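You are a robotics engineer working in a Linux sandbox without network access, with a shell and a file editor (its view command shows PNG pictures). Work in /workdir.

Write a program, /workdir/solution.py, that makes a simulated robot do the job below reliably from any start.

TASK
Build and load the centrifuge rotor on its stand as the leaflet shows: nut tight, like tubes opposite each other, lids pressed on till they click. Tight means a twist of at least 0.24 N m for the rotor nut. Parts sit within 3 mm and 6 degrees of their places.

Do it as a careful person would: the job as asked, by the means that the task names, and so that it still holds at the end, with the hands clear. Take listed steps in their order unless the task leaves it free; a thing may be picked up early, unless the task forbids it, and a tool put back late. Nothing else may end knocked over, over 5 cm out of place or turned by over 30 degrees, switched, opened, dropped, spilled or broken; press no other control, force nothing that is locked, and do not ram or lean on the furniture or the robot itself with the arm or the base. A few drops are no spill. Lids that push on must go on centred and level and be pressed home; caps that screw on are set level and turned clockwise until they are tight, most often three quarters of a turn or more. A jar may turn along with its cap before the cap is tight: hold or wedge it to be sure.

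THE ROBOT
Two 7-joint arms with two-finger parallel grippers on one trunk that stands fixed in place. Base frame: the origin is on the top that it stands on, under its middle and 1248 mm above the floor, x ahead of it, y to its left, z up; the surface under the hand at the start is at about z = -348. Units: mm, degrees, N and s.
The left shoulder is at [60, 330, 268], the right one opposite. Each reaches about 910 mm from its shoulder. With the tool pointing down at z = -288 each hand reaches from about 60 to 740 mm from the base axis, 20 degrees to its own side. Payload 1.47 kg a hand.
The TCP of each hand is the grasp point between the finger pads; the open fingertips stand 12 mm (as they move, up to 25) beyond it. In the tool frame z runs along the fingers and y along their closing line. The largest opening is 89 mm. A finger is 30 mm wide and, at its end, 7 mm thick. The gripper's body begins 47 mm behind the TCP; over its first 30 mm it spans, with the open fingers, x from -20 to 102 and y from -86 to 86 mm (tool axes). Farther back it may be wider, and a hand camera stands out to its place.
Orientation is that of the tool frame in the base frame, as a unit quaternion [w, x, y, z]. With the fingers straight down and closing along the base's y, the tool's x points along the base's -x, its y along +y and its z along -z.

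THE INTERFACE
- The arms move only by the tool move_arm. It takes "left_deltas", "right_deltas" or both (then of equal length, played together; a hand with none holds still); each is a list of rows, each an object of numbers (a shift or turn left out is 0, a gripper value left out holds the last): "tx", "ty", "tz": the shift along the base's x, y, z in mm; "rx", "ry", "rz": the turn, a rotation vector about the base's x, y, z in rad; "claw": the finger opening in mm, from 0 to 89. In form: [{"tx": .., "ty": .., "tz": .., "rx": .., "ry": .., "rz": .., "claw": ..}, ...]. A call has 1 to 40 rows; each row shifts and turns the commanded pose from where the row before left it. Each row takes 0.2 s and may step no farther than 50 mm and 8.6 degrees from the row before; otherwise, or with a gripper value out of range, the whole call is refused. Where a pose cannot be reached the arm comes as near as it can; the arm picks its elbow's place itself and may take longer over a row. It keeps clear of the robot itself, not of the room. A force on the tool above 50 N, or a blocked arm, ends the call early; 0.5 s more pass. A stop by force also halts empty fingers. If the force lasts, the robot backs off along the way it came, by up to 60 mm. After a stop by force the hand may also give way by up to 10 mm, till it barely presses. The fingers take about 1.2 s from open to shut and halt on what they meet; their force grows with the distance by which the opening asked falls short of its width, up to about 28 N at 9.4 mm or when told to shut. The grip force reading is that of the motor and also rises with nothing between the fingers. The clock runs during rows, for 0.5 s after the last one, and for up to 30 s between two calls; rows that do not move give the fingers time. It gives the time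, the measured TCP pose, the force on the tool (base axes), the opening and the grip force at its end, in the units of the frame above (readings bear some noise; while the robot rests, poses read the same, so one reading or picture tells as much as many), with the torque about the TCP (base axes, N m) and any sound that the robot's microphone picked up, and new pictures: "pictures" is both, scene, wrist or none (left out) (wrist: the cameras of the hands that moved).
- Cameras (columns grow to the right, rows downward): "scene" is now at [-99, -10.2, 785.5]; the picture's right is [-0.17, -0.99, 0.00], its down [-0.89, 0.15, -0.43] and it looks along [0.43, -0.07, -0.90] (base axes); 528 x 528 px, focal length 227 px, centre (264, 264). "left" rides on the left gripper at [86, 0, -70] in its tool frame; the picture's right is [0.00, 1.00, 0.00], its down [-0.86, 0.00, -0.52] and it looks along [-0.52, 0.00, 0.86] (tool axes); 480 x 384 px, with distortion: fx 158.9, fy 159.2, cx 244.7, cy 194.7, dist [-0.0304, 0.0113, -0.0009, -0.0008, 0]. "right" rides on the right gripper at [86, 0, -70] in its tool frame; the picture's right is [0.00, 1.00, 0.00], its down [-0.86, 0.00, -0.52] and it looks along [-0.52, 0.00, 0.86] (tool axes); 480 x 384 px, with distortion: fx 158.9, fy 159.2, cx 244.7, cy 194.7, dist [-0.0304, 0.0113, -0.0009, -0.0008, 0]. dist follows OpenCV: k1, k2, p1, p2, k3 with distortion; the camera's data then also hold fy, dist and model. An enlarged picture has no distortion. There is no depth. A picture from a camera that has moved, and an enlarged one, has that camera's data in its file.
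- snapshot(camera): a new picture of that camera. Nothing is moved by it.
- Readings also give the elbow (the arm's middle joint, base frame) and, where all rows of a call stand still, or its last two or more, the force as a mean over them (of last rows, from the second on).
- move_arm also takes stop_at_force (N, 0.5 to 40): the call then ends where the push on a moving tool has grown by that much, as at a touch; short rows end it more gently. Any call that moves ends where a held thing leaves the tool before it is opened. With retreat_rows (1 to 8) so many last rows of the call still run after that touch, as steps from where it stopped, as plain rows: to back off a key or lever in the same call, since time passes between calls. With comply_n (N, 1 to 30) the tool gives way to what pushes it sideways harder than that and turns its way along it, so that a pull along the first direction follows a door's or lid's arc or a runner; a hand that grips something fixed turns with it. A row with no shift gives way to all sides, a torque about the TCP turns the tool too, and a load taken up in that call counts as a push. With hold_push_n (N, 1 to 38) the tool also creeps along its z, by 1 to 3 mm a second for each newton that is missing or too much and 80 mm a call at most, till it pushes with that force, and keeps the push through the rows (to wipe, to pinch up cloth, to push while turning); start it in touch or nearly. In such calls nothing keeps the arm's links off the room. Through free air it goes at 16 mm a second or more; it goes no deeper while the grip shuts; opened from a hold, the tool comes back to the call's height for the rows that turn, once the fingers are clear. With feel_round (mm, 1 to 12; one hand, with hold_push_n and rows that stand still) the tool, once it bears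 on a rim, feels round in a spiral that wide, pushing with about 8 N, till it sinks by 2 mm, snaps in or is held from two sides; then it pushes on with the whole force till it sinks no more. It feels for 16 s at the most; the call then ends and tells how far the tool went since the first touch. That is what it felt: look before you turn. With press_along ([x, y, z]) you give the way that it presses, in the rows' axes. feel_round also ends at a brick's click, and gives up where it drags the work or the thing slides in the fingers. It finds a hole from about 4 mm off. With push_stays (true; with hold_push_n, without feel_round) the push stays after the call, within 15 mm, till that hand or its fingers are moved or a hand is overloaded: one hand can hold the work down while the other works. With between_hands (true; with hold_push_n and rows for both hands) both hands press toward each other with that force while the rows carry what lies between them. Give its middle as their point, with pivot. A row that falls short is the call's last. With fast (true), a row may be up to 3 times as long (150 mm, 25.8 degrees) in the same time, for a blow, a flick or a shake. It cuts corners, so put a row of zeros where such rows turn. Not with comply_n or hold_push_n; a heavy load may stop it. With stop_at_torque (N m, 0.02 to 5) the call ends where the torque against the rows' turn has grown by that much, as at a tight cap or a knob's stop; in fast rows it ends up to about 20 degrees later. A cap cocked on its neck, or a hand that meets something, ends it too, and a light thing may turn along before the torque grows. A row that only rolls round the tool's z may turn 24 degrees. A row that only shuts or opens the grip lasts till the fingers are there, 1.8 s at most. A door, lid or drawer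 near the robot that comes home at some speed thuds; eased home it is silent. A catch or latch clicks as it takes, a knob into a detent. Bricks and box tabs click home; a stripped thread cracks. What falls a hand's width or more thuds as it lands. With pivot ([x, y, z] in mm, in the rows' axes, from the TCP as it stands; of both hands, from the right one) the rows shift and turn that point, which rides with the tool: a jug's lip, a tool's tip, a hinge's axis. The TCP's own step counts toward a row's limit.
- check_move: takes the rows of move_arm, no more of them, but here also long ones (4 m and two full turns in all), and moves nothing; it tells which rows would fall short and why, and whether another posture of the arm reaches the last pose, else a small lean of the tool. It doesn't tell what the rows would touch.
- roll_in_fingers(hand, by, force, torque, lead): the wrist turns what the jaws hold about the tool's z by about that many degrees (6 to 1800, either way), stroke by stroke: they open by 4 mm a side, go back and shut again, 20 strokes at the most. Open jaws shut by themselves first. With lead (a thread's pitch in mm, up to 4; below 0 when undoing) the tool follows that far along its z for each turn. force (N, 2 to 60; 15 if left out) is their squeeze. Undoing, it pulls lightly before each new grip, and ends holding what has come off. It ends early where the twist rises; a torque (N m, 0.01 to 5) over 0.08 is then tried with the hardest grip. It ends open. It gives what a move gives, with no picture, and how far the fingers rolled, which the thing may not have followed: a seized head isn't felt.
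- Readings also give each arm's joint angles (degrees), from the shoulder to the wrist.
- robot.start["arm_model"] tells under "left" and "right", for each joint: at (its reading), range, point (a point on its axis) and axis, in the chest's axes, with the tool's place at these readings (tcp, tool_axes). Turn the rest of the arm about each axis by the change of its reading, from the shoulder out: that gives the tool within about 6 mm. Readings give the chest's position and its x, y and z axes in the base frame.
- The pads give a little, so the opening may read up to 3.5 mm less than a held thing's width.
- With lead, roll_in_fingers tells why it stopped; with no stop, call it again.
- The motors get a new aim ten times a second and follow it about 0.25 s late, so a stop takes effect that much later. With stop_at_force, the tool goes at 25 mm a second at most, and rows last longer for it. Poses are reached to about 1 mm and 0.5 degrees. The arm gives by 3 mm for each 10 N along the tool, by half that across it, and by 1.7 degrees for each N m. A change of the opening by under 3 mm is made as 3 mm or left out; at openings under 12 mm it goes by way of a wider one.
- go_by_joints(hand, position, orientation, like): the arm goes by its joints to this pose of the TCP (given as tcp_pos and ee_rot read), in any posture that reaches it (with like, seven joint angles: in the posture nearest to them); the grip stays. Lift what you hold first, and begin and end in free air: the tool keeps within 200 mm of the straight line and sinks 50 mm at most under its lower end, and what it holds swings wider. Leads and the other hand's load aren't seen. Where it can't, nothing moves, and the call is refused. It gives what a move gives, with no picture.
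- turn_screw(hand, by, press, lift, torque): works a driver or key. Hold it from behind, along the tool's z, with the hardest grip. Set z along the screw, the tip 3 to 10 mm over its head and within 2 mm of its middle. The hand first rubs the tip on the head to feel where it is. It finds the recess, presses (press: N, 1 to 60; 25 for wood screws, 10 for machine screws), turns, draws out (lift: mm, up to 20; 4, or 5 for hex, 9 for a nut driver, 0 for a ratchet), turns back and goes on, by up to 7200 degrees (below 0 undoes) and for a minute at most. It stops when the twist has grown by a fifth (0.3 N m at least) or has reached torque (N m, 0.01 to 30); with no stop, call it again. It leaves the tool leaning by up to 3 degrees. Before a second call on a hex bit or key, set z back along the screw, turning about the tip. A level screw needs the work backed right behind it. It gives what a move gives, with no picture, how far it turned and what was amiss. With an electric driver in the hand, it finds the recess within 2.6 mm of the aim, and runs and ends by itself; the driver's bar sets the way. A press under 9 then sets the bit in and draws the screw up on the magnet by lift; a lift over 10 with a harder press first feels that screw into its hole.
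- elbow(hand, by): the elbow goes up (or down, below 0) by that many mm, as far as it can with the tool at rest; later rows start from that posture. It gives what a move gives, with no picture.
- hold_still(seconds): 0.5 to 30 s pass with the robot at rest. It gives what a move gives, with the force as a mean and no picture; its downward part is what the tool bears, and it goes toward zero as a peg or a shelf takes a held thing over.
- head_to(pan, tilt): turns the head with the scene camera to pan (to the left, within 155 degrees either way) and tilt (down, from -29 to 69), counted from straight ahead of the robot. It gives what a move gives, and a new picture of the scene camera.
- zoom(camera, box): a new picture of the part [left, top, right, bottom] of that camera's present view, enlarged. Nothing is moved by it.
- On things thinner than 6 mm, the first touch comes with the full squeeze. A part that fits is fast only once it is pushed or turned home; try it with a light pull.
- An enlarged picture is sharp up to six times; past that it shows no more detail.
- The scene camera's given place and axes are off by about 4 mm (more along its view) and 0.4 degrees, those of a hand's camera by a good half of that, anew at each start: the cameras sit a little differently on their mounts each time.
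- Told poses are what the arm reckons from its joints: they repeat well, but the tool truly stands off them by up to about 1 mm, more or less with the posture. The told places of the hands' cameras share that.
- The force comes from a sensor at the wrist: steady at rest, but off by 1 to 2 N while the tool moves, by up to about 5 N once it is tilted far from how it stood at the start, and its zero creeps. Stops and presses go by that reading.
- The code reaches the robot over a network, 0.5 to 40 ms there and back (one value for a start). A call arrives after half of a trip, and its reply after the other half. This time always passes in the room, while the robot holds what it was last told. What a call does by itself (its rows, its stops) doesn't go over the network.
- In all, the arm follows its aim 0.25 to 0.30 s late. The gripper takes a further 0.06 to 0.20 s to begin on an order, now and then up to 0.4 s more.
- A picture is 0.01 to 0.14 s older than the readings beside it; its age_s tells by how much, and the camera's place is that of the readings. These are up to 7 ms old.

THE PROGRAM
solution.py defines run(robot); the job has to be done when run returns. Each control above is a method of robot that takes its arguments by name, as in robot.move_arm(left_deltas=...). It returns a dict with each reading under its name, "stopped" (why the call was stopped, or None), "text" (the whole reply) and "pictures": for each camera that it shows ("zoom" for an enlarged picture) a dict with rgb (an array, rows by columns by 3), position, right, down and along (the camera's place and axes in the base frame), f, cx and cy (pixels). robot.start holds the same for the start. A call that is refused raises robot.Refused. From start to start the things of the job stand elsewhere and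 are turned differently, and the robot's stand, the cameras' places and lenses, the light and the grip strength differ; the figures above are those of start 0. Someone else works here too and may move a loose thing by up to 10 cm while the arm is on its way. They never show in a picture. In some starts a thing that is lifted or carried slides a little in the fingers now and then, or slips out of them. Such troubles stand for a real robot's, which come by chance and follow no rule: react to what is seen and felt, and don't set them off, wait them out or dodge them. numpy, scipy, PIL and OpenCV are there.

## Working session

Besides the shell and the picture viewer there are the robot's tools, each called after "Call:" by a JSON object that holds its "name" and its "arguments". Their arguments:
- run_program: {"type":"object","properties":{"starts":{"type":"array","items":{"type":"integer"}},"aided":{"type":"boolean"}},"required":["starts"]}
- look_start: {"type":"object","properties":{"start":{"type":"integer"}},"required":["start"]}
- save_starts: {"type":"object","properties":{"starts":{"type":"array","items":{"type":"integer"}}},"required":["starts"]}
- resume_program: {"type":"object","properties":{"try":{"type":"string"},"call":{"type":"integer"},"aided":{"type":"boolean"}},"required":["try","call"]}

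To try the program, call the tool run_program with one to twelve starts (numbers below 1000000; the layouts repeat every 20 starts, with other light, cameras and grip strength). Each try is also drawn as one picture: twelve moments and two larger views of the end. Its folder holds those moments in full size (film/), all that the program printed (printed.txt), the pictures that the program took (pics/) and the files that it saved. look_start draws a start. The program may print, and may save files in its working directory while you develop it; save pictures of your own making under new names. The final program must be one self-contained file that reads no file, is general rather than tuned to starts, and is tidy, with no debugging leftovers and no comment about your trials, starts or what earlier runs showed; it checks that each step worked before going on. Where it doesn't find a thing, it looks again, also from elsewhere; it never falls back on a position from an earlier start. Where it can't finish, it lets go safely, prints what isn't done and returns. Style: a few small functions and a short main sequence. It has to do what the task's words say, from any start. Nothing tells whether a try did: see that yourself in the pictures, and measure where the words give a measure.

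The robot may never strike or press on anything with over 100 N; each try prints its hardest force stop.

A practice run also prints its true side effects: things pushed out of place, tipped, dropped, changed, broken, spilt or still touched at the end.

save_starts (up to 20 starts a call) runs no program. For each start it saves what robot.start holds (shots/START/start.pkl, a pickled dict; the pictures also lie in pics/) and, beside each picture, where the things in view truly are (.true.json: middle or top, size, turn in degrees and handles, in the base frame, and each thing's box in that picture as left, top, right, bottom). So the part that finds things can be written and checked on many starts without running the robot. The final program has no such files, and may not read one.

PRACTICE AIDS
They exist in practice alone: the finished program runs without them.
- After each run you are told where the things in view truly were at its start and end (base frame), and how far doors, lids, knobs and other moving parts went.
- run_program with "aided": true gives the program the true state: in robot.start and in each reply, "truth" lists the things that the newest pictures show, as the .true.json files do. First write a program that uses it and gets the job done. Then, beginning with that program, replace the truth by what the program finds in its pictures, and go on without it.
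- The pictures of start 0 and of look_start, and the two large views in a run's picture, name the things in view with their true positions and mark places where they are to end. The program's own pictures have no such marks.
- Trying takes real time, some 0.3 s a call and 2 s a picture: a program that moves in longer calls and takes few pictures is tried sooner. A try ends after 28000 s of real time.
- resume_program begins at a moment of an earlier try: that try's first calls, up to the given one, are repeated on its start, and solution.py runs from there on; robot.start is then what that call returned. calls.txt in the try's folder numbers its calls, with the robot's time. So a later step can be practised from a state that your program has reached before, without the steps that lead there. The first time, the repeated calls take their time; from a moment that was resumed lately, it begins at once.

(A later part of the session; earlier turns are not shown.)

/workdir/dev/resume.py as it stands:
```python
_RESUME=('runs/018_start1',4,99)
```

Call:
{"name": "resume_program", "arguments": {"try": "018_start1", "call": 298, "aided": true}}

```text
start 1: the program ran to its end; ended at 585 s after 80 calls; force stops 0; side effects: none; picture: runs/023_start1/film.png
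truly, at the start (base frame, mm): rotor stand middle [186.0, -1.0, 64.0], turned -83.0 degrees; rotor yoke middle [257.0, 210.0, 14.0], turned -90.0 degrees; wide bore adapter middle [237.0, -336.0, 48.0], turned -176.0 degrees; wide culture tube middle [217.0, -488.0, 58.0], turned 121.0 degrees; rotor bucket middle [111.0, 225.0, 44.0], turned -119.0 degrees; slim bore adapter middle [122.0, -228.0, 48.0], turned 61.0 degrees; slim culture tube middle [274.0, -405.0, 65.0], turned -90.0 degrees; rotor bucket middle [370.0, 365.0, 44.0], turned 170.0 degrees; wide bore adapter middle [365.0, -329.0, 48.0], turned 27.0 degrees; wide culture tube middle [297.0, -492.0, 58.0], turned 29.0 degrees; rotor bucket middle [247.0, 407.0, 44.0], turned 5.0 degrees; slim bore adapter middle [457.0, -285.0, 48.0], turned -53.0 degrees; slim culture tube middle [386.0, -405.0, 65.0], turned -90.0 degrees; rotor nut middle [349.0, 480.0, 10.0], turned -111.0 degrees; bucket lid middle [138.0, -149.0, 27.0], turned -75.0 degrees; bucket lid middle [208.0, -243.0, 27.0], turned 111.0 degrees
truly, at the end (base frame, mm): rotor stand middle [186.0, -1.0, 64.0], turned -83.0 degrees; rotor yoke middle [186.0, -1.0, 98.0], turned -83.0 degrees; rotor bucket middle [160.0, 467.0, 44.0], turned 144.0 degrees; wide bore adapter middle [237.0, -336.0, 48.0], turned -176.0 degrees; wide culture tube middle [217.0, -488.0, 58.0], turned 121.0 degrees; rotor bucket middle [111.0, 225.0, 44.0], turned -119.0 degrees; slim bore adapter middle [122.0, -228.0, 48.0], turned 61.0 degrees; slim culture tube middle [274.0, -405.0, 65.0], turned -90.0 degrees; rotor bucket middle [258.0, 7.0, 74.0], turned 6.0 degrees; wide bore adapter middle [365.0, -329.0, 48.0], turned 27.0 degrees; wide culture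 tube middle [297.0, -492.0, 58.0], turned 29.0 degrees; rotor bucket middle [115.0, -11.0, 74.0], turned 6.0 degrees; slim bore adapter middle [457.0, -285.0, 48.0], turned -53.0 degrees; slim culture tube middle [386.0, -405.0, 65.0], turned -90.0 degrees; rotor nut middle [186.0, -1.0, 122.0], turned 113.0 degrees; bucket lid middle [138.0, -149.0, 27.0], turned -75.0 degrees
R [ 52. -11.   9. 120.  21.  61. 117.]
R -100 -10: z99 uld meet the other arm | -20: z99 uld meet the other arm | -30: z139 uld meet the other arm | -40: z179 uld meet the other arm
R -64 -10: z99 uld meet the other arm | -20: z99 uld meet the other arm | -30: z119 uld meet the other arm | -40: z159 uld meet the other arm
R -30 -10: z99 uld meet the other arm | -20: z99 uld meet the other arm | -30: z99 uld meet the other arm | -40: z139 uld meet the other arm
R 0 -10: z99 uld meet the other arm | -20: z99 uld meet the other arm | -30: z99 uld meet the other arm | -40: z119 uld meet the other arm
L out [-107.   -8.   -4.   94.   -1.   94.    8.]
R2 [ 52. -11.  10. 119.  20.  62. 117.]
R2 -100 -10: z259 uld meet the other arm | -20: every row is in reac | -30: every row is in reac | -40: every row is in reac
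R2 -64 -10: z239 uld meet the other arm | -20: every row is in reac | -30: every row is in reac | -40: every row is in reac
R2 -30 -10: z239 uld meet the other arm | -20: z279 uld meet the other arm | -30: z299 uld meet the other arm | -40: every row is in reac
R2 0 -10: z99  meet the robot's body | -20: z119  meet the robot's body | -30: z199 uld meet the other arm | -40: z219 uld meet the other arm
L [ 34. -24.  18. 124.   2.  98. -16.]
L -100 -10: every row is in reac | -20: every row is in reac | -30: every row is in reac | -40: every row is in reac
L -64 -10: z179  meet the robot's body | -20: every row is in reac | -30: every row is in reac | -40: every row is in reac
L -30 -10: z159  meet the robot's body | -20: every row is in reac | -30: every row is in reac | -40: every row is in reac
L 0 -10: z99  meet the robot's body | -20: z99  meet the robot's body | -30: z99  meet the robot's body | -40: z99  meet the robot's body
calls 330 real 65 cpu 1
```

```bash
cd /workdir && cat runs/023_start1/printed.txt
```

```text
R [ 52. -11.   9. 120.  21.  61. 117.]
R -100 -10: z99 uld meet the other arm | -20: z99 uld meet the other arm | -30: z139 uld meet the other arm | -40: z179 uld meet the other arm
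R -64 -10: z99 uld meet the other arm | -20: z99 uld meet the other arm | -30: z119 uld meet the other arm | -40: z159 uld meet the other arm
R -30 -10: z99 uld meet the other arm | -20: z99 uld meet the other arm | -30: z99 uld meet the other arm | -40: z139 uld meet the other arm
R 0 -10: z99 uld meet the other arm | -20: z99 uld meet the other arm | -30: z99 uld meet the other arm | -40: z119 uld meet the other arm
L out [-107.   -8.   -4.   94.   -1.   94.    8.]
R2 [ 52. -11.  10. 119.  20.  62. 117.]
R2 -100 -10: z259 uld meet the other arm | -20: every row is in reac | -30: every row is in reac | -40: every row is in reac
R2 -64 -10: z239 uld meet the other arm | -20: every row is in reac | -30: every row is in reac | -40: every row is in reac
R2 -30 -10: z239 uld meet the other arm | -20: z279 uld meet the other arm | -30: z299 uld meet the other arm | -40: every row is in reac
R2 0 -10: z99  meet the robot's body | -20: z119  meet the robot's body | -30: z199 uld meet the other arm | -40: z219 uld meet the other arm
L [ 34. -24.  18. 124.   2.  98. -16.]
L -100 -10: every row is in reac | -20: every row is in reac | -30: every row is in reac | -40: every row is in reac
L -64 -10: z179  meet the robot's body | -20: every row is in reac | -30: every row is in reac | -40: every row is in reac
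L -30 -10: z159  meet the robot's body | -20: every row is in reac | -30: every row is in reac | -40: every row is in reac
L 0 -10: z99  meet the robot's body | -20: z99  meet the robot's body | -30: z99  meet the robot's body | -40: z99  meet the robot's body
calls 330 real 65 cpu 1
```

```bash
cd /workdir && wc -l src/*.py && cat mk.sh build.py
```

```text
   87 src/a_geometry.py
  422 src/b_view.py
  321 src/d_arm.py
  258 src/e_bench.py
  378 src/f_job.py
 1466 total
#!/bin/bash
# mk.sh [rundir step] : dev build, optionally resuming
cd /workdir
if [ -n "$1" ]; then echo "_RESUME=('$1',$2,${3:-99})" > dev/resume.py; python3 -c "import pickle;print('resume call',pickle.load(open('$1/state$2.pkl','rb'))['n'])"; else echo "" > dev/resume.py; fi
python3 build.py dev/rec.py dev/resume.py dev/trace.py $EXTRA && python3 -c "import solution"
import sys,glob
s=''.join(open(f).read() for f in sorted(glob.glob('/workdir/src/*.py')))
open('/workdir/core.py','w').write(s)
for f in sys.argv[1:]: s+='\n\n'+open(f).read()
open('/workdir/solution.py','w').write(s.rstrip('\n')+'\n')
```

```bash
cd /workdir && cat src/a_geometry.py src/b_view.py
```

```text
"""Builds and loads the swing-out centrifuge rotor: yoke, nut, buckets, adapters, tubes, lids.

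Lengths are in mm. Poses are 4 x 4 matrices in the base frame. A part's frame has its origin in
the middle of the part's foot and its z along the part's axis.
"""
from contextlib import suppress
from dataclasses import dataclass
from functools import cache
from itertools import combinations, pairwise, product

import cv2
import numpy as np
from scipy.ndimage import gaussian_filter, gaussian_filter1d, maximum_filter, maximum_filter1d, minimum_filter
from scipy.optimize import least_squares
from scipy.sparse.csgraph import dijkstra
from scipy.spatial.transform import Rotation

X, Y, Z = np.eye(3)
inverse = np.linalg.inv


class Setback(Exception):
    """A step did not work out; it may be tried again."""


class Defeat(Exception):
    """The job can't be finished."""


# ---------------------------------------------------------------- poses

def frame(rotation=np.eye(3), position=(0, 0, 0)):
    pose = np.eye(4)
    pose[:3, :3], pose[:3, 3] = rotation, position
    return pose


def shift(x=0, y=0, z=0):
    return frame(position=(x, y, z))


def turn(axis, degrees):
    return frame(Rotation.from_rotvec(np.asarray(axis) * degrees, degrees=True).as_matrix())


def twist(values):
    """The pose made of a shift (three values) and a rotation vector in degrees (three more)."""
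    return frame(Rotation.from_rotvec(values[3:], degrees=True).as_matrix(), values[:3])


def pointing_down(yaw, lean=0):
    """Tool axes with the camera toward `yaw`, leaning about the closing line."""
    return turn(Z, yaw) @ turn(X, 180) @ turn(Y, lean)


def apply(pose, points):
    return np.asarray(points, float) @ pose[:3, :3].T + pose[:3, 3]


def at(pose, position):
    return frame(pose[:3, :3], position)


def unit(vectors):
    return vectors / (np.linalg.norm(vectors, axis=-1, keepdims=True) + 1e-12)


def angle(a, b):
    return np.degrees(np.arccos(np.clip(a @ b, -1, 1)))


def bearing(direction):
    return np.degrees(np.arctan2(direction[1], direction[0]))


def apart(a, b):
    """Distance between two poses as seen from above."""
    return np.linalg.norm(a[:2, 3] - b[:2, 3])


def aligned(goal, pose, symmetry=0):
    """`goal`, turned about its axis as near to `pose` as the symmetry allows."""
    local = inverse(goal) @ pose
    yaw = np.degrees(np.arctan2(local[1, 0] - local[0, 1], local[0, 0] + local[1, 1]))
    return goal @ turn(Z, round(yaw / symmetry) * symmetry if symmetry else yaw)


# ---------------------------------------------------------------- the parts' shapes

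def cylinder(radius, foot, top):
    return np.array([-radius, -radius, foot, radius, radius, top, 1.0])


def block(xs, ys, zs):
    return np.array([min(xs), min(ys), min(zs), max(xs), max(ys), max(zs), 0.0])


def yoke_solids():
    prongs = [((s * a, s * b), (t * 26.5, t * 35), (0, top))
              for s in (-1, 1) for t in (-1, 1) for a, b, top in ((36, 65.5, 16), (65.5, 77.5, 8), (77.5, 87, 16))]
    return [block((-36, 36), (-36, 36), (0, 16)), cylinder(18, 16, 28),
            *(block(x, y, z) for x, y, z in prongs), *(block(y, x, z) for x, y, z in prongs)]


def finger_solids(opening):
    tip, pad = finger_reach(opening), opening / 2
    fingers = [block((-17, 17), (s * (pad - 1), s * (pad + thick)), (-50, tip - back))
               for s in (-1, 1) for thick, back in ((9, -1), (17, 8), (48, 38))]
    return [*fingers, block((-30, 30), (-55, 55), (-150, -46))]


@dataclass(eq=False)
class Shape:
    """A kind of part: what it looks like and how it is held.

    `rings` are further edges and `paint` circles of the part's colour, each as (radius, height).
    `hold` is the height of the fingertips in a grip and `width` the opening there. `waist` is the
    height at which it is taken when it has fallen over.
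    """
    name: str
    height: float
    radius: float
    solids: list
    clear: list = ()
    rings: list = ()
    colour: str = ""
    paint: list = ()
    symmetry: float = 0
    width: float = 0
    hold: float = 0
    waist: float = 0
    bore: float = 0

    @property
    def bulk(self):
        return [*self.solids, *self.clear]

    def resting(self, tilt):
        """Its pose on the plane z = 0, tipped toward x by 0, 90 or 180 degrees, with its middle over the origin."""
        return shift(z=self.radius if tilt == 90 else self.height / 2) @ turn(Y, tilt) @ shift(z=-self.height / 2)


STAND = Shape("stand", 128, 85, [cylinder(85, 0, 12.7), cylinder(16, 13, 84), block((-7, 7), (-7, 7), (84, 104)),
                                 cylinder(4, 110, 126.7)],
              rings=[(3, 128)], colour="dark", paint=[(70, 13)], symmetry=90)
YOKE = Shape("yoke", 28, 94, yoke_solids(), colour="dark", paint=[(33, 16), (14, 28)], symmetry=90, width=72, hold=3)
NUT = Shape("nut", 20, 17, [cylinder(17, 4, 20), cylinder(11.2, 0, 4)], rings=[(4.2, 20), (5.1, 0)],
            colour="red", paint=[(14, 20), (17, 12)], width=34, hold=4, waist=21)
BUCKET = Shape("bucket", 88, 24, [cylinder(24, 3, 88), *(block((-4, 4), (24 * s, 36 * s), (64, 72)) for s in (-1, 1))],
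               rings=[(20.7, 87.5), (21, 0)], colour="dark", paint=[(18, 87.7)], symmetry=180, width=48, hold=74.5, waist=32)
SLIM_ADAPTER = Shape("slim adapter", 96, 20, [cylinder(20, 1.5, 96)], rings=[(10.2, 96), (8.7, 94.5), (18.6, 0)],
                     colour="blue", paint=[(17, 96), (20, 70), (20, 20)], width=40, hold=86.5, waist=68, bore=8.7)
WIDE_ADAPTER = Shape("wide adapter", 96, 20, [cylinder(20, 1.5, 96)], rings=[(16.2, 96), (14.7, 94.5), (18.6, 0)],
                     colour="yellow", paint=[(18, 96), (20, 70), (20, 20)], width=40, hold=86.5, waist=68, bore=14.7)
SLIM_TUBE = Shape("slim tube", 119, 11, [cylinder(11, 108.5, 117.7)], clear=[cylinder(8, 55, 108)], rings=[(10, 119)],
                  colour="blue", paint=[(9, 119), (3, 119), (11, 113)], width=22, hold=103, waist=113)
WIDE_TUBE = Shape("wide tube", 115, 17, [cylinder(17, 104.3, 113.7)], clear=[cylinder(14, 0.8, 104)], rings=[(16, 115)],
                  colour="yellow", paint=[(15, 115), (6, 115), (17, 109)], width=34, hold=99, waist=109)
LID = Shape("lid", 53, 27, [cylinder(27, 0, 8.8)], clear=[cylinder(25.5, 8.8, 50)], rings=[(22.4, 8.8), (23, 53)],
            colour="teal", paint=[(27, 5)], width=51, hold=28, waist=36)
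KIT = {YOKE: 1, NUT: 1, BUCKET: 4, SLIM_ADAPTER: 2, WIDE_ADAPTER: 2, SLIM_TUBE: 2, WIDE_TUBE: 2, LID: 4}
LIKELY, SURE = 0.25, 0.35
RACK_FLOOR = 5
CELL = 1.6


@dataclass(eq=False)
class Part:
    """A shape at a pose, and how well a picture bore it out: as a share, and weighed by the edges in view."""
    shape: Shape
    pose: np.ndarray
    rating: float = 0
    evidence: float = 0

    def middle(self):
        return apply(self.pose, self.shape.height / 2 * Z)

    def ends(self):
        """Its pose, and that with top and foot swapped."""
        return [self.pose] + [self.pose @ shift(z=self.shape.height) @ turn(Y, 180)] * (self.shape is not YOKE)

    def tilt(self):
        """0 if it stands upright, 90 if it lies on its side and 180 if it stands on its head."""
        return 90 * round(angle(self.pose[:3, 2], Z) / 90)

    def posts(self):
        """Upright cylinders (x, y, radius, top) that cover the part."""
        found, slant = [], np.hypot(*self.pose[:2, 2])
        for solid in self.shape.bulk:
            middle, half = (solid[3:5] + solid[:2]) / 2, (solid[3:5] - solid[:2]) / 2
            radius = half[0] if solid[6] else np.hypot(*half)
            for height in np.linspace(solid[5], solid[2], 5):
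                x, y, z = apply(self.pose, [*middle, height])
                found.append((x, y, radius, z + radius * slant))
        return found[::5] if self.pose[2, 2] > 0.99 else found


def likeliest(parts):
    return max(parts, key=lambda part: part.evidence)


def line(start, end, spacing=3):
    start, end = np.array(start, float), np.array(end, float)
    count = int(np.linalg.norm(end - start) / spacing) + 1
    points = start + (np.arange(count)[:, None] + 0.5) / count * (end - start)
    return np.hstack([points, np.tile(unit(end - start), (count, 1))])


def ring(radius, height):
    a = np.linspace(0, 2 * np.pi, int(np.clip(2.5 * radius, 20, 100)), endpoint=False)
    return np.column_stack([radius * np.cos(a), radius * np.sin(a), height + 0 * a, -np.sin(a), np.cos(a), 0 * a])


@cache
def creases(shape):
    """Points (and directions) along the edges that don't depend on where the shape is seen from."""
    found = [ring(*r) for r in shape.rings]
    for solid in shape.bulk:
        if solid[6]:
            found += [ring(solid[3], solid[2]), ring(solid[3], solid[5])]
        else:
            corners = list(product(*solid[:6].reshape(2, 3).T))
            found += [line(corners[i], corners[i | bit], 4) for i in range(8) for bit in (1, 2, 4) if not i & bit]
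    return np.vstack(found)


def outline(shape, eye):
    """The edges of a shape that can be seen from `eye`, in the shape's frame."""
    found = [creases(shape)]
    for solid in shape.bulk:
        radius = solid[3]
        if solid[6] and np.hypot(*eye[:2]) > radius:
            for a in np.radians(bearing(eye)) + np.arccos(radius / np.hypot(*eye[:2])) * np.array([-1, 1]):
                x, y = radius * np.cos(a), radius * np.sin(a)
                found.append(line((x, y, solid[2]), (x, y, solid[5])))
    edges = np.vstack(found)
    return edges[~hidden(edges[:, :3], eye, shape.solids)]


def paint_facing(shape, eye):
    points = np.vstack([ring(*circle)[:, :3] for circle in shape.paint])
    return points[~hidden(points, eye, shape.solids)]


@cache
def footprints(shape, yaw):
    """Top views of the shape as it lies on its side: of all of it, and of its coloured body."""
    reach, back = int((shape.height / 2 + 28) / CELL), inverse(turn(Z, yaw) @ shape.resting(90))
    grid = np.pad(CELL * np.mgrid[-reach:reach + 1, -reach:reach + 1].T, ((0, 0), (0, 0), (0, 1)))
    covered = [hidden(apply(back, grid.reshape(-1, 3)), apply(back, 1e4 * Z), solids).reshape(grid.shape[:2])
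               for solids in (shape.bulk, shape.solids)]
    return [gaussian_filter(cover / cover.sum(), 2).astype(np.float32) for cover in covered]


def hidden(points, eye, solids):
    """Which points have one of the solids between them and the eye."""
    if not len(solids):
        return np.zeros(len(points), bool)
    solids, way = np.array(solids)[:, None], unit(eye - points) + 1e-9
    a, b = (solids[..., :3] - points) / way, (solids[..., 3:6] - points) / way
    enter, leave = np.minimum(a, b).max(2).clip(0), np.maximum(a, b).min(2)
    flat = (way[:, :2] ** 2).sum(1)
    nearest = -(points[:, :2] * way[:, :2]).sum(1) / flat
    half = np.sqrt((nearest ** 2 - ((points[:, :2] ** 2).sum(1) - solids[..., 3] ** 2) / flat).clip(0))
    half = np.where(solids[..., 6], half, np.inf)
    return (np.minimum(leave, nearest + half) - np.maximum(enter, nearest - half) > 1).any(0)


# ---------------------------------------------------------------- pictures

def camera_pose(picture):
    return frame(np.column_stack([picture[name] for name in ("right", "down", "along")]), picture["position"])


def zoom_box(camera, lens, size, point, radius):
    """The part of a camera's view that shows what lies within `radius` of the point."""
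    (f, cx, cy), (x, y, z) = lens, apply(inverse(camera), point)
    half = np.array(size) / size[1] * np.clip(f * radius / z, size[1] / 12, size[1] / 2)
    middle = np.clip([cx + f * x / z, cy + f * y / z], half, size - half)
    return [*(middle - half).tolist(), *(middle + half).tolist()]


def sample(image, pixels):
    pixels = pixels.astype(np.float32)
    return cv2.remap(image, pixels[..., 0], pixels[..., 1], cv2.INTER_LINEAR, borderMode=cv2.BORDER_REPLICATE)


def ramp(value, none, full):
    return ((value - none) / (full - none)).clip(0, 1)


def colour_maps(tone):
    """How far each pixel has each of the parts' colours, taking the picture's bright half as white."""
    light = tone.mean(2)
    r, g, b = np.moveaxis(tone - np.median(tone[light > np.median(light)], axis=0), 2, 0)
    grey = ramp(np.abs(b - g), 0.3, 0.2) * ramp(np.abs(r - g), 0.35, 0.25)
    return {"red": ramp(r - g, 0.25, 0.45) * ramp(g - b, 0.45, 0.3), "blue": ramp(b - g, 0.22, 0.36),
            "yellow": ramp(g - b, 0.35, 0.55), "teal": ramp(g - r - np.abs(b - g), 0.04, 0.16),
            "dark": ramp(g, -0.35, -0.7) * grey}


class View:
    """An undistorted picture, its camera, and the solids known to stand in the line of sight."""

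    def __init__(self, picture, correction=np.eye(4)):
        self.told = camera_pose(picture)
        self.pose = self.told @ correction
        self.f, self.centre = picture["f"], np.array([picture["cx"], picture["cy"]]) - 0.5
        self.size = np.array(picture["rgb"].shape[1::-1])
        self.tone = cv2.GaussianBlur(picture["rgb"].astype(np.float32), (0, 0), 0.8)
        steps = np.linalg.norm(self.tone[:, 2:] - self.tone[:, :-2], axis=2) / 2
        self.noise = max(0.45, 1.3 * np.median(steps))
        self.colours, self.blockers = colour_maps(np.log(self.tone + 12)), []

    def project(self, points):
        local = apply(inverse(self.pose), points)
        return self.centre + self.f * local[..., :2] / local[..., 2:].clip(1)

    def within(self, pixels):
        return ((pixels > 3) & (pixels < self.size - 4)).all(-1)

    def shows(self, points):
        seen = self.within(self.project(points))
        for pose, solids in self.blockers:
            back = inverse(pose)
            seen &= ~hidden(apply(back, points), apply(back, self.pose[:3, 3]), solids)
        return seen

    def edges(self, shape, pose):
        """The visible edge points of a shape at a pose, their pixels and the edges' normals there."""
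        eye = apply(inverse(pose), self.pose[:3, 3])
        edges = outline(shape, eye)
        edges = edges[self.shows(apply(pose, edges[:, :3]))]
        points = apply(pose, edges[:, :3])
        pixels = self.project(points)
        along = self.project(apply(pose, edges[:, :3] + 0.1 * edges[:, 3:])) - pixels
        return points, pixels, unit(along[:, ::-1] * [1, -1])

    def contrast(self, pixels, normals, reach):
        """Edge strength at each pixel offset from -reach to reach along the normals."""
        lines = pixels[:, None] + np.arange(-reach - 1, reach + 2)[:, None] * normals[:, None]
        along = (normals[:, ::-1] * [1, -1])[:, None]
        tone = sum(sample(self.tone, lines + k * along) for k in (-2, 0, 2)) / 3
        return np.linalg.norm(tone[:, 2:] - tone[:, :-2], axis=2) / 2

    def ridges(self, pixels, normals, reach):
        """As `contrast`, but from 0 to 1 and only where the strength peaks."""
        strength = self.contrast(pixels, normals, reach + 3)
        peak = (strength[:, 3:-3] - (strength[:, :-6] + strength[:, 6:]) / 4 - 0.5 * self.noise).clip(0)
        return peak / (peak + 1.5 * self.noise) * (strength[:, 3:-3] / maximum_filter1d(strength + 1e-9, 3)[:, 3:-3]) ** 2

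    def offsets(self, pixels, normals):
        """How far along the normals the nearest real edges lie, and how much to trust each."""
        strength = self.contrast(pixels, normals, 3)
        before, here, after = strength[:, :-2], strength[:, 1:-1], strength[:, 2:]
        trust = ((here >= before) & (here > after)) * (1 - 1.5 * self.noise / (here + 1e-9)).clip(0)
        fine = np.arange(-2, 3) + (after - before) / (4 * here - 2 * before - 2 * after).clip(1e-9)
        best = np.arange(len(pixels)), (trust / (1 + fine ** 2)).argmax(1)
        return fine[best].clip(-3, 3), trust[best]

    def support(self, shape, pose):
        """The share of a shape's visible edges that the picture bears out, and their number."""
        _, pixels, normals = self.edges(shape, pose)
        if len(pixels) < 12:
            return 0, 0
        offsets, trust = self.offsets(pixels, normals)
        return (trust * np.exp(-offsets ** 2 / 2)).mean(), len(pixels)

    def fit(self, shape, pose, spread, pivot=None):
        """Moves a shape onto its edges in the picture.

        `spread` bounds the search: three shifts and three turns, in the axes of the frame `pivot`.
        """
        pivot = shift(*pose[:3, 3]) if pivot is None else pivot
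        spread, moved = np.array(spread, float), np.zeros(6)

        def placed(values):
            return pivot @ twist(values * spread) @ inverse(pivot) @ pose

        for scale in (1, 0.3, 0, 0, 0):
            now = placed(moved)
            points, pixels, normals = self.edges(shape, now)
            if len(points) < 12:
                break
            nudged = [apply(placed(moved + nudge) @ inverse(now), points) for nudge in 0.01 * np.eye(6)]
            rates = np.array([((self.project(p) - pixels) * normals).sum(1) / 0.01 for p in nudged])
            if scale:
                moved += scale * self.search(pixels, normals, scale * rates)
            else:
                offsets, trust = self.offsets(pixels, normals)
                weighted = rates * trust / (1 + (offsets / 0.7) ** 2)
                moved += np.linalg.solve(weighted @ rates.T + 4 * np.eye(6), weighted @ offsets - 4 * moved)
        return placed(moved)

    def search(self, pixels, normals, rates):
        """The mix of motions (each from -1 to 1) that brings the most points onto edges."""
        reach = int(min(np.linalg.norm(rates, axis=0).max() * 1.3, 90)) + 3
        ridges, rows = self.ridges(pixels, normals, reach), np.arange(len(pixels))
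        random = np.random.default_rng(0)
        best, width = np.zeros((1, 6)), 1
        for slack in (1 + reach // 14, 1 + reach // 28, 1, 0):
            eased = gaussian_filter1d(maximum_filter1d(ridges, 2 * slack + 1), 0.5 + slack / 2)
            tries = np.vstack([best, best[np.arange(1500) % len(best)] + random.uniform(-width, width, (1500, 6))])
            tries *= np.abs(rates).max(1) > 1e-6
            scores = eased[rows, (tries @ rates + reach + 0.5).astype(int).clip(0, 2 * reach)].mean(1)
            best, width = tries[np.argsort(0.02 * (tries ** 2).sum(1) - scores)[:20]], width * 0.3
        return best[0]

    def painted(self, shape, pose):
        """The share of a shape's paint that has its colour in the picture; less if much is out of sight."""
        points = apply(pose, paint_facing(shape, apply(inverse(pose), self.pose[:3, 3])))
        if not len(points):
            return 0.7
        seen = self.shows(points)
        shares = sample(self.colours[shape.colour], self.project(points)[None])[0]
        return (shares * seen).sum() / max(seen.sum(), 0.8 * len(points))

    def ground(self, z, cell):
        """A square grid of points at that z, in the middle of the view."""
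        depth = (z - self.pose[2, 3]) / self.pose[2, 2]
        grid = cell * np.mgrid[-200:200, -200:200].T + apply(self.pose, depth * Z)[:2]
        return np.dstack([grid, np.full(grid.shape[:2], z)])

    def spots(self, shape, foot, tilt=0):
        """Places where the colours suggest that the shape stands on that z, best first."""
        (radius, height), rest = shape.paint[0], shift(z=foot) @ shape.resting(tilt)
        z = apply(rest, height * Z)[2]
        cell = max(radius / 8, (z - self.pose[2, 3]) / self.pose[2, 2] * self.size[0] / self.f / 500)
        ground = self.ground(z, cell)
        pixels = self.project(ground)
        colour = sample(self.colours[shape.colour], pixels) * self.within(pixels)
        distance = np.hypot(*np.mgrid[-20:21, -20:21])
        inner, outer = (np.abs(distance - r / cell) < 0.8 for r in (radius, 1.4 * radius + 4))
        match = cv2.filter2D(colour, -1, inner / inner.sum() - outer / outer.sum())
        peaks = (match > (0.1 if shape is LID else 0.35)) & (match == maximum_filter(match, 9))
        order = np.argsort(-match[peaks] * self.shows(ground[peaks]))[:KIT.get(shape, 1) + 3]
        return [Part(shape, shift(*place[:2]) @ rest, rating)
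                for place, rating in zip(ground[peaks][order], match[peaks][order])]

    def lying_spots(self, shape, bench):
        """Places where its colour, and streaks of light and shade along it, suggest that the shape lies on its side."""
        ground, eye = self.ground(bench + shape.radius, CELL), self.pose[:3, 3]
        pixels, behind = self.project(ground), eye + (ground - eye) * (eye[2] - bench) / (eye[2] - ground[0, 0, 2])
        seen = minimum_filter(self.shows(behind.reshape(-1, 3)).reshape(ground.shape[:2]), 9)
        down, across = np.gradient(sample(self.tone, pixels), axis=(0, 1))
        grain = ((down - 1j * across) ** 2).sum(2)
        grain = seen * grain / (np.abs(grain) + 12 * self.noise ** 2)
        colour = seen * sample(self.colours[shape.colour], pixels)
        yaws, matches = np.arange(0, 360, 10), []
        for yaw in yaws:
            whole, body = footprints(shape, yaw)
            streaks = cv2.filter2D((grain * np.exp(-2j * np.radians(yaw))).real, -1, whole)
            patch = cv2.filter2D(colour, -1, body - gaussian_filter(body, 8)).clip(0)
            matches.append(streaks if shape is BUCKET else patch * (0.3 + streaks))
        match, best = np.max(matches, 0), yaws[np.argmax(matches, 0)]
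        peaks = seen & (match > 0.01) & (match == maximum_filter(match, 15))
        return [Part(shape, shift(*place[:2], bench) @ turn(Z, yaw) @ shape.resting(90))
                for _, yaw, *place in sorted(zip(-match[peaks], best[peaks], *ground[peaks].T))[:4]]

    def bore_match(self, shape, pose):
        """From 1 to -1: whether the end that a lying adapter shows has a dark bore just if it is its top."""
        eye = apply(inverse(pose), self.pose[:3, 3])
        end, sign = (shape.height, 1) if eye[2] > shape.height / 2 else (0, -1)
        if not shape.bore or Part(shape, pose).tilt() != 90 or angle(unit(eye - end * Z), sign * Z) > 81:
            return 0
        inner, outer = (apply(pose, ring(radius, end)[:, :3]) for radius in (shape.bore / 2, shape.radius - 2.5))
        ratio = np.divide(*(np.median(sample(self.tone, self.project(points)[None]).sum(2)) for points in (inner, outer)))
        return sign * (2 * ramp(ratio, 0.92, 0.72) - 1) * self.shows(inner).mean()

    def rated(self, shape, pose):
        share, count = self.support(shape, pose)
        rating = share * self.painted(shape, pose)
        return Part(shape, pose, rating, (rating - 0.15) * count * (1 + self.bore_match(shape, pose) / 2))

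    def settle(self, shape, pose, reach=7, rise=0):
        """The best fit of a resting shape within `reach` of a pose, whichever way it is turned about its axis.

        With `rise` it may rest that much higher, or askew, as on top of another thing.
        """
        if shape is YOKE:
            spread = 7, 7, 1 + rise, rise / 2, rise / 2, 10
            return likeliest(self.rated(shape, self.fit(shape, pose @ turn(Z, a), spread)) for a in range(0, 90, 15))
        lying = Part(shape, pose).tilt() == 90
        pivot = at(turn(Z, bearing(pose[:3, 2])), Part(shape, pose).middle())
        turns = (0, 1.5 + rise, 9) if lying else (rise / 2, rise / 2, 0)
        part = self.rated(shape, self.fit(shape, pose, (reach, reach, 1 + rise, *turns), pivot))
        if shape.symmetry and part.rating > 0.4 * LIKELY:
            part = likeliest(self.rated(shape, part.pose @ turn(Z, a)) for a in np.arange(0, shape.symmetry, 2.5))
            return self.rated(shape, self.fit(shape, part.pose, (1, 1, 1, 0, 0, 2), part.pose @ shift(z=shape.height / 2)))
        return part

    def covers(self, part, other):
        """Whether `other` appears where the picture is already explained by `part`."""
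        eye, back = self.pose[:3, 3], inverse(part.pose)
        beyond = eye + 3 * (apply(other.pose, other.shape.paint[0][1] * Z) - eye)
        return (part.shape.colour == other.shape.colour
                and hidden(apply(back, [beyond]), apply(back, eye), part.shape.solids)[0])

    def refutes(self, part, others):
        """Whether the picture has a clear view of the part's place and shows no such part there."""
        eye, paint = self.pose[:3, 3], apply(part.pose, ring(*part.shape.paint[0])[:, :3])
        if not self.shows(paint).all() or part.shape is LID and angle(unit(eye - part.middle()), Z) < 25:
            return False
        for other in others:
            back = inverse(other.pose)
            if other is not part and hidden(apply(back, paint), apply(back, eye), other.shape.solids).any():
                return False
        return self.rated(part.shape, self.fit(part.shape, part.pose, (5, 5, 1, 0, 0, 4))).rating < 0.6 * LIKELY
```

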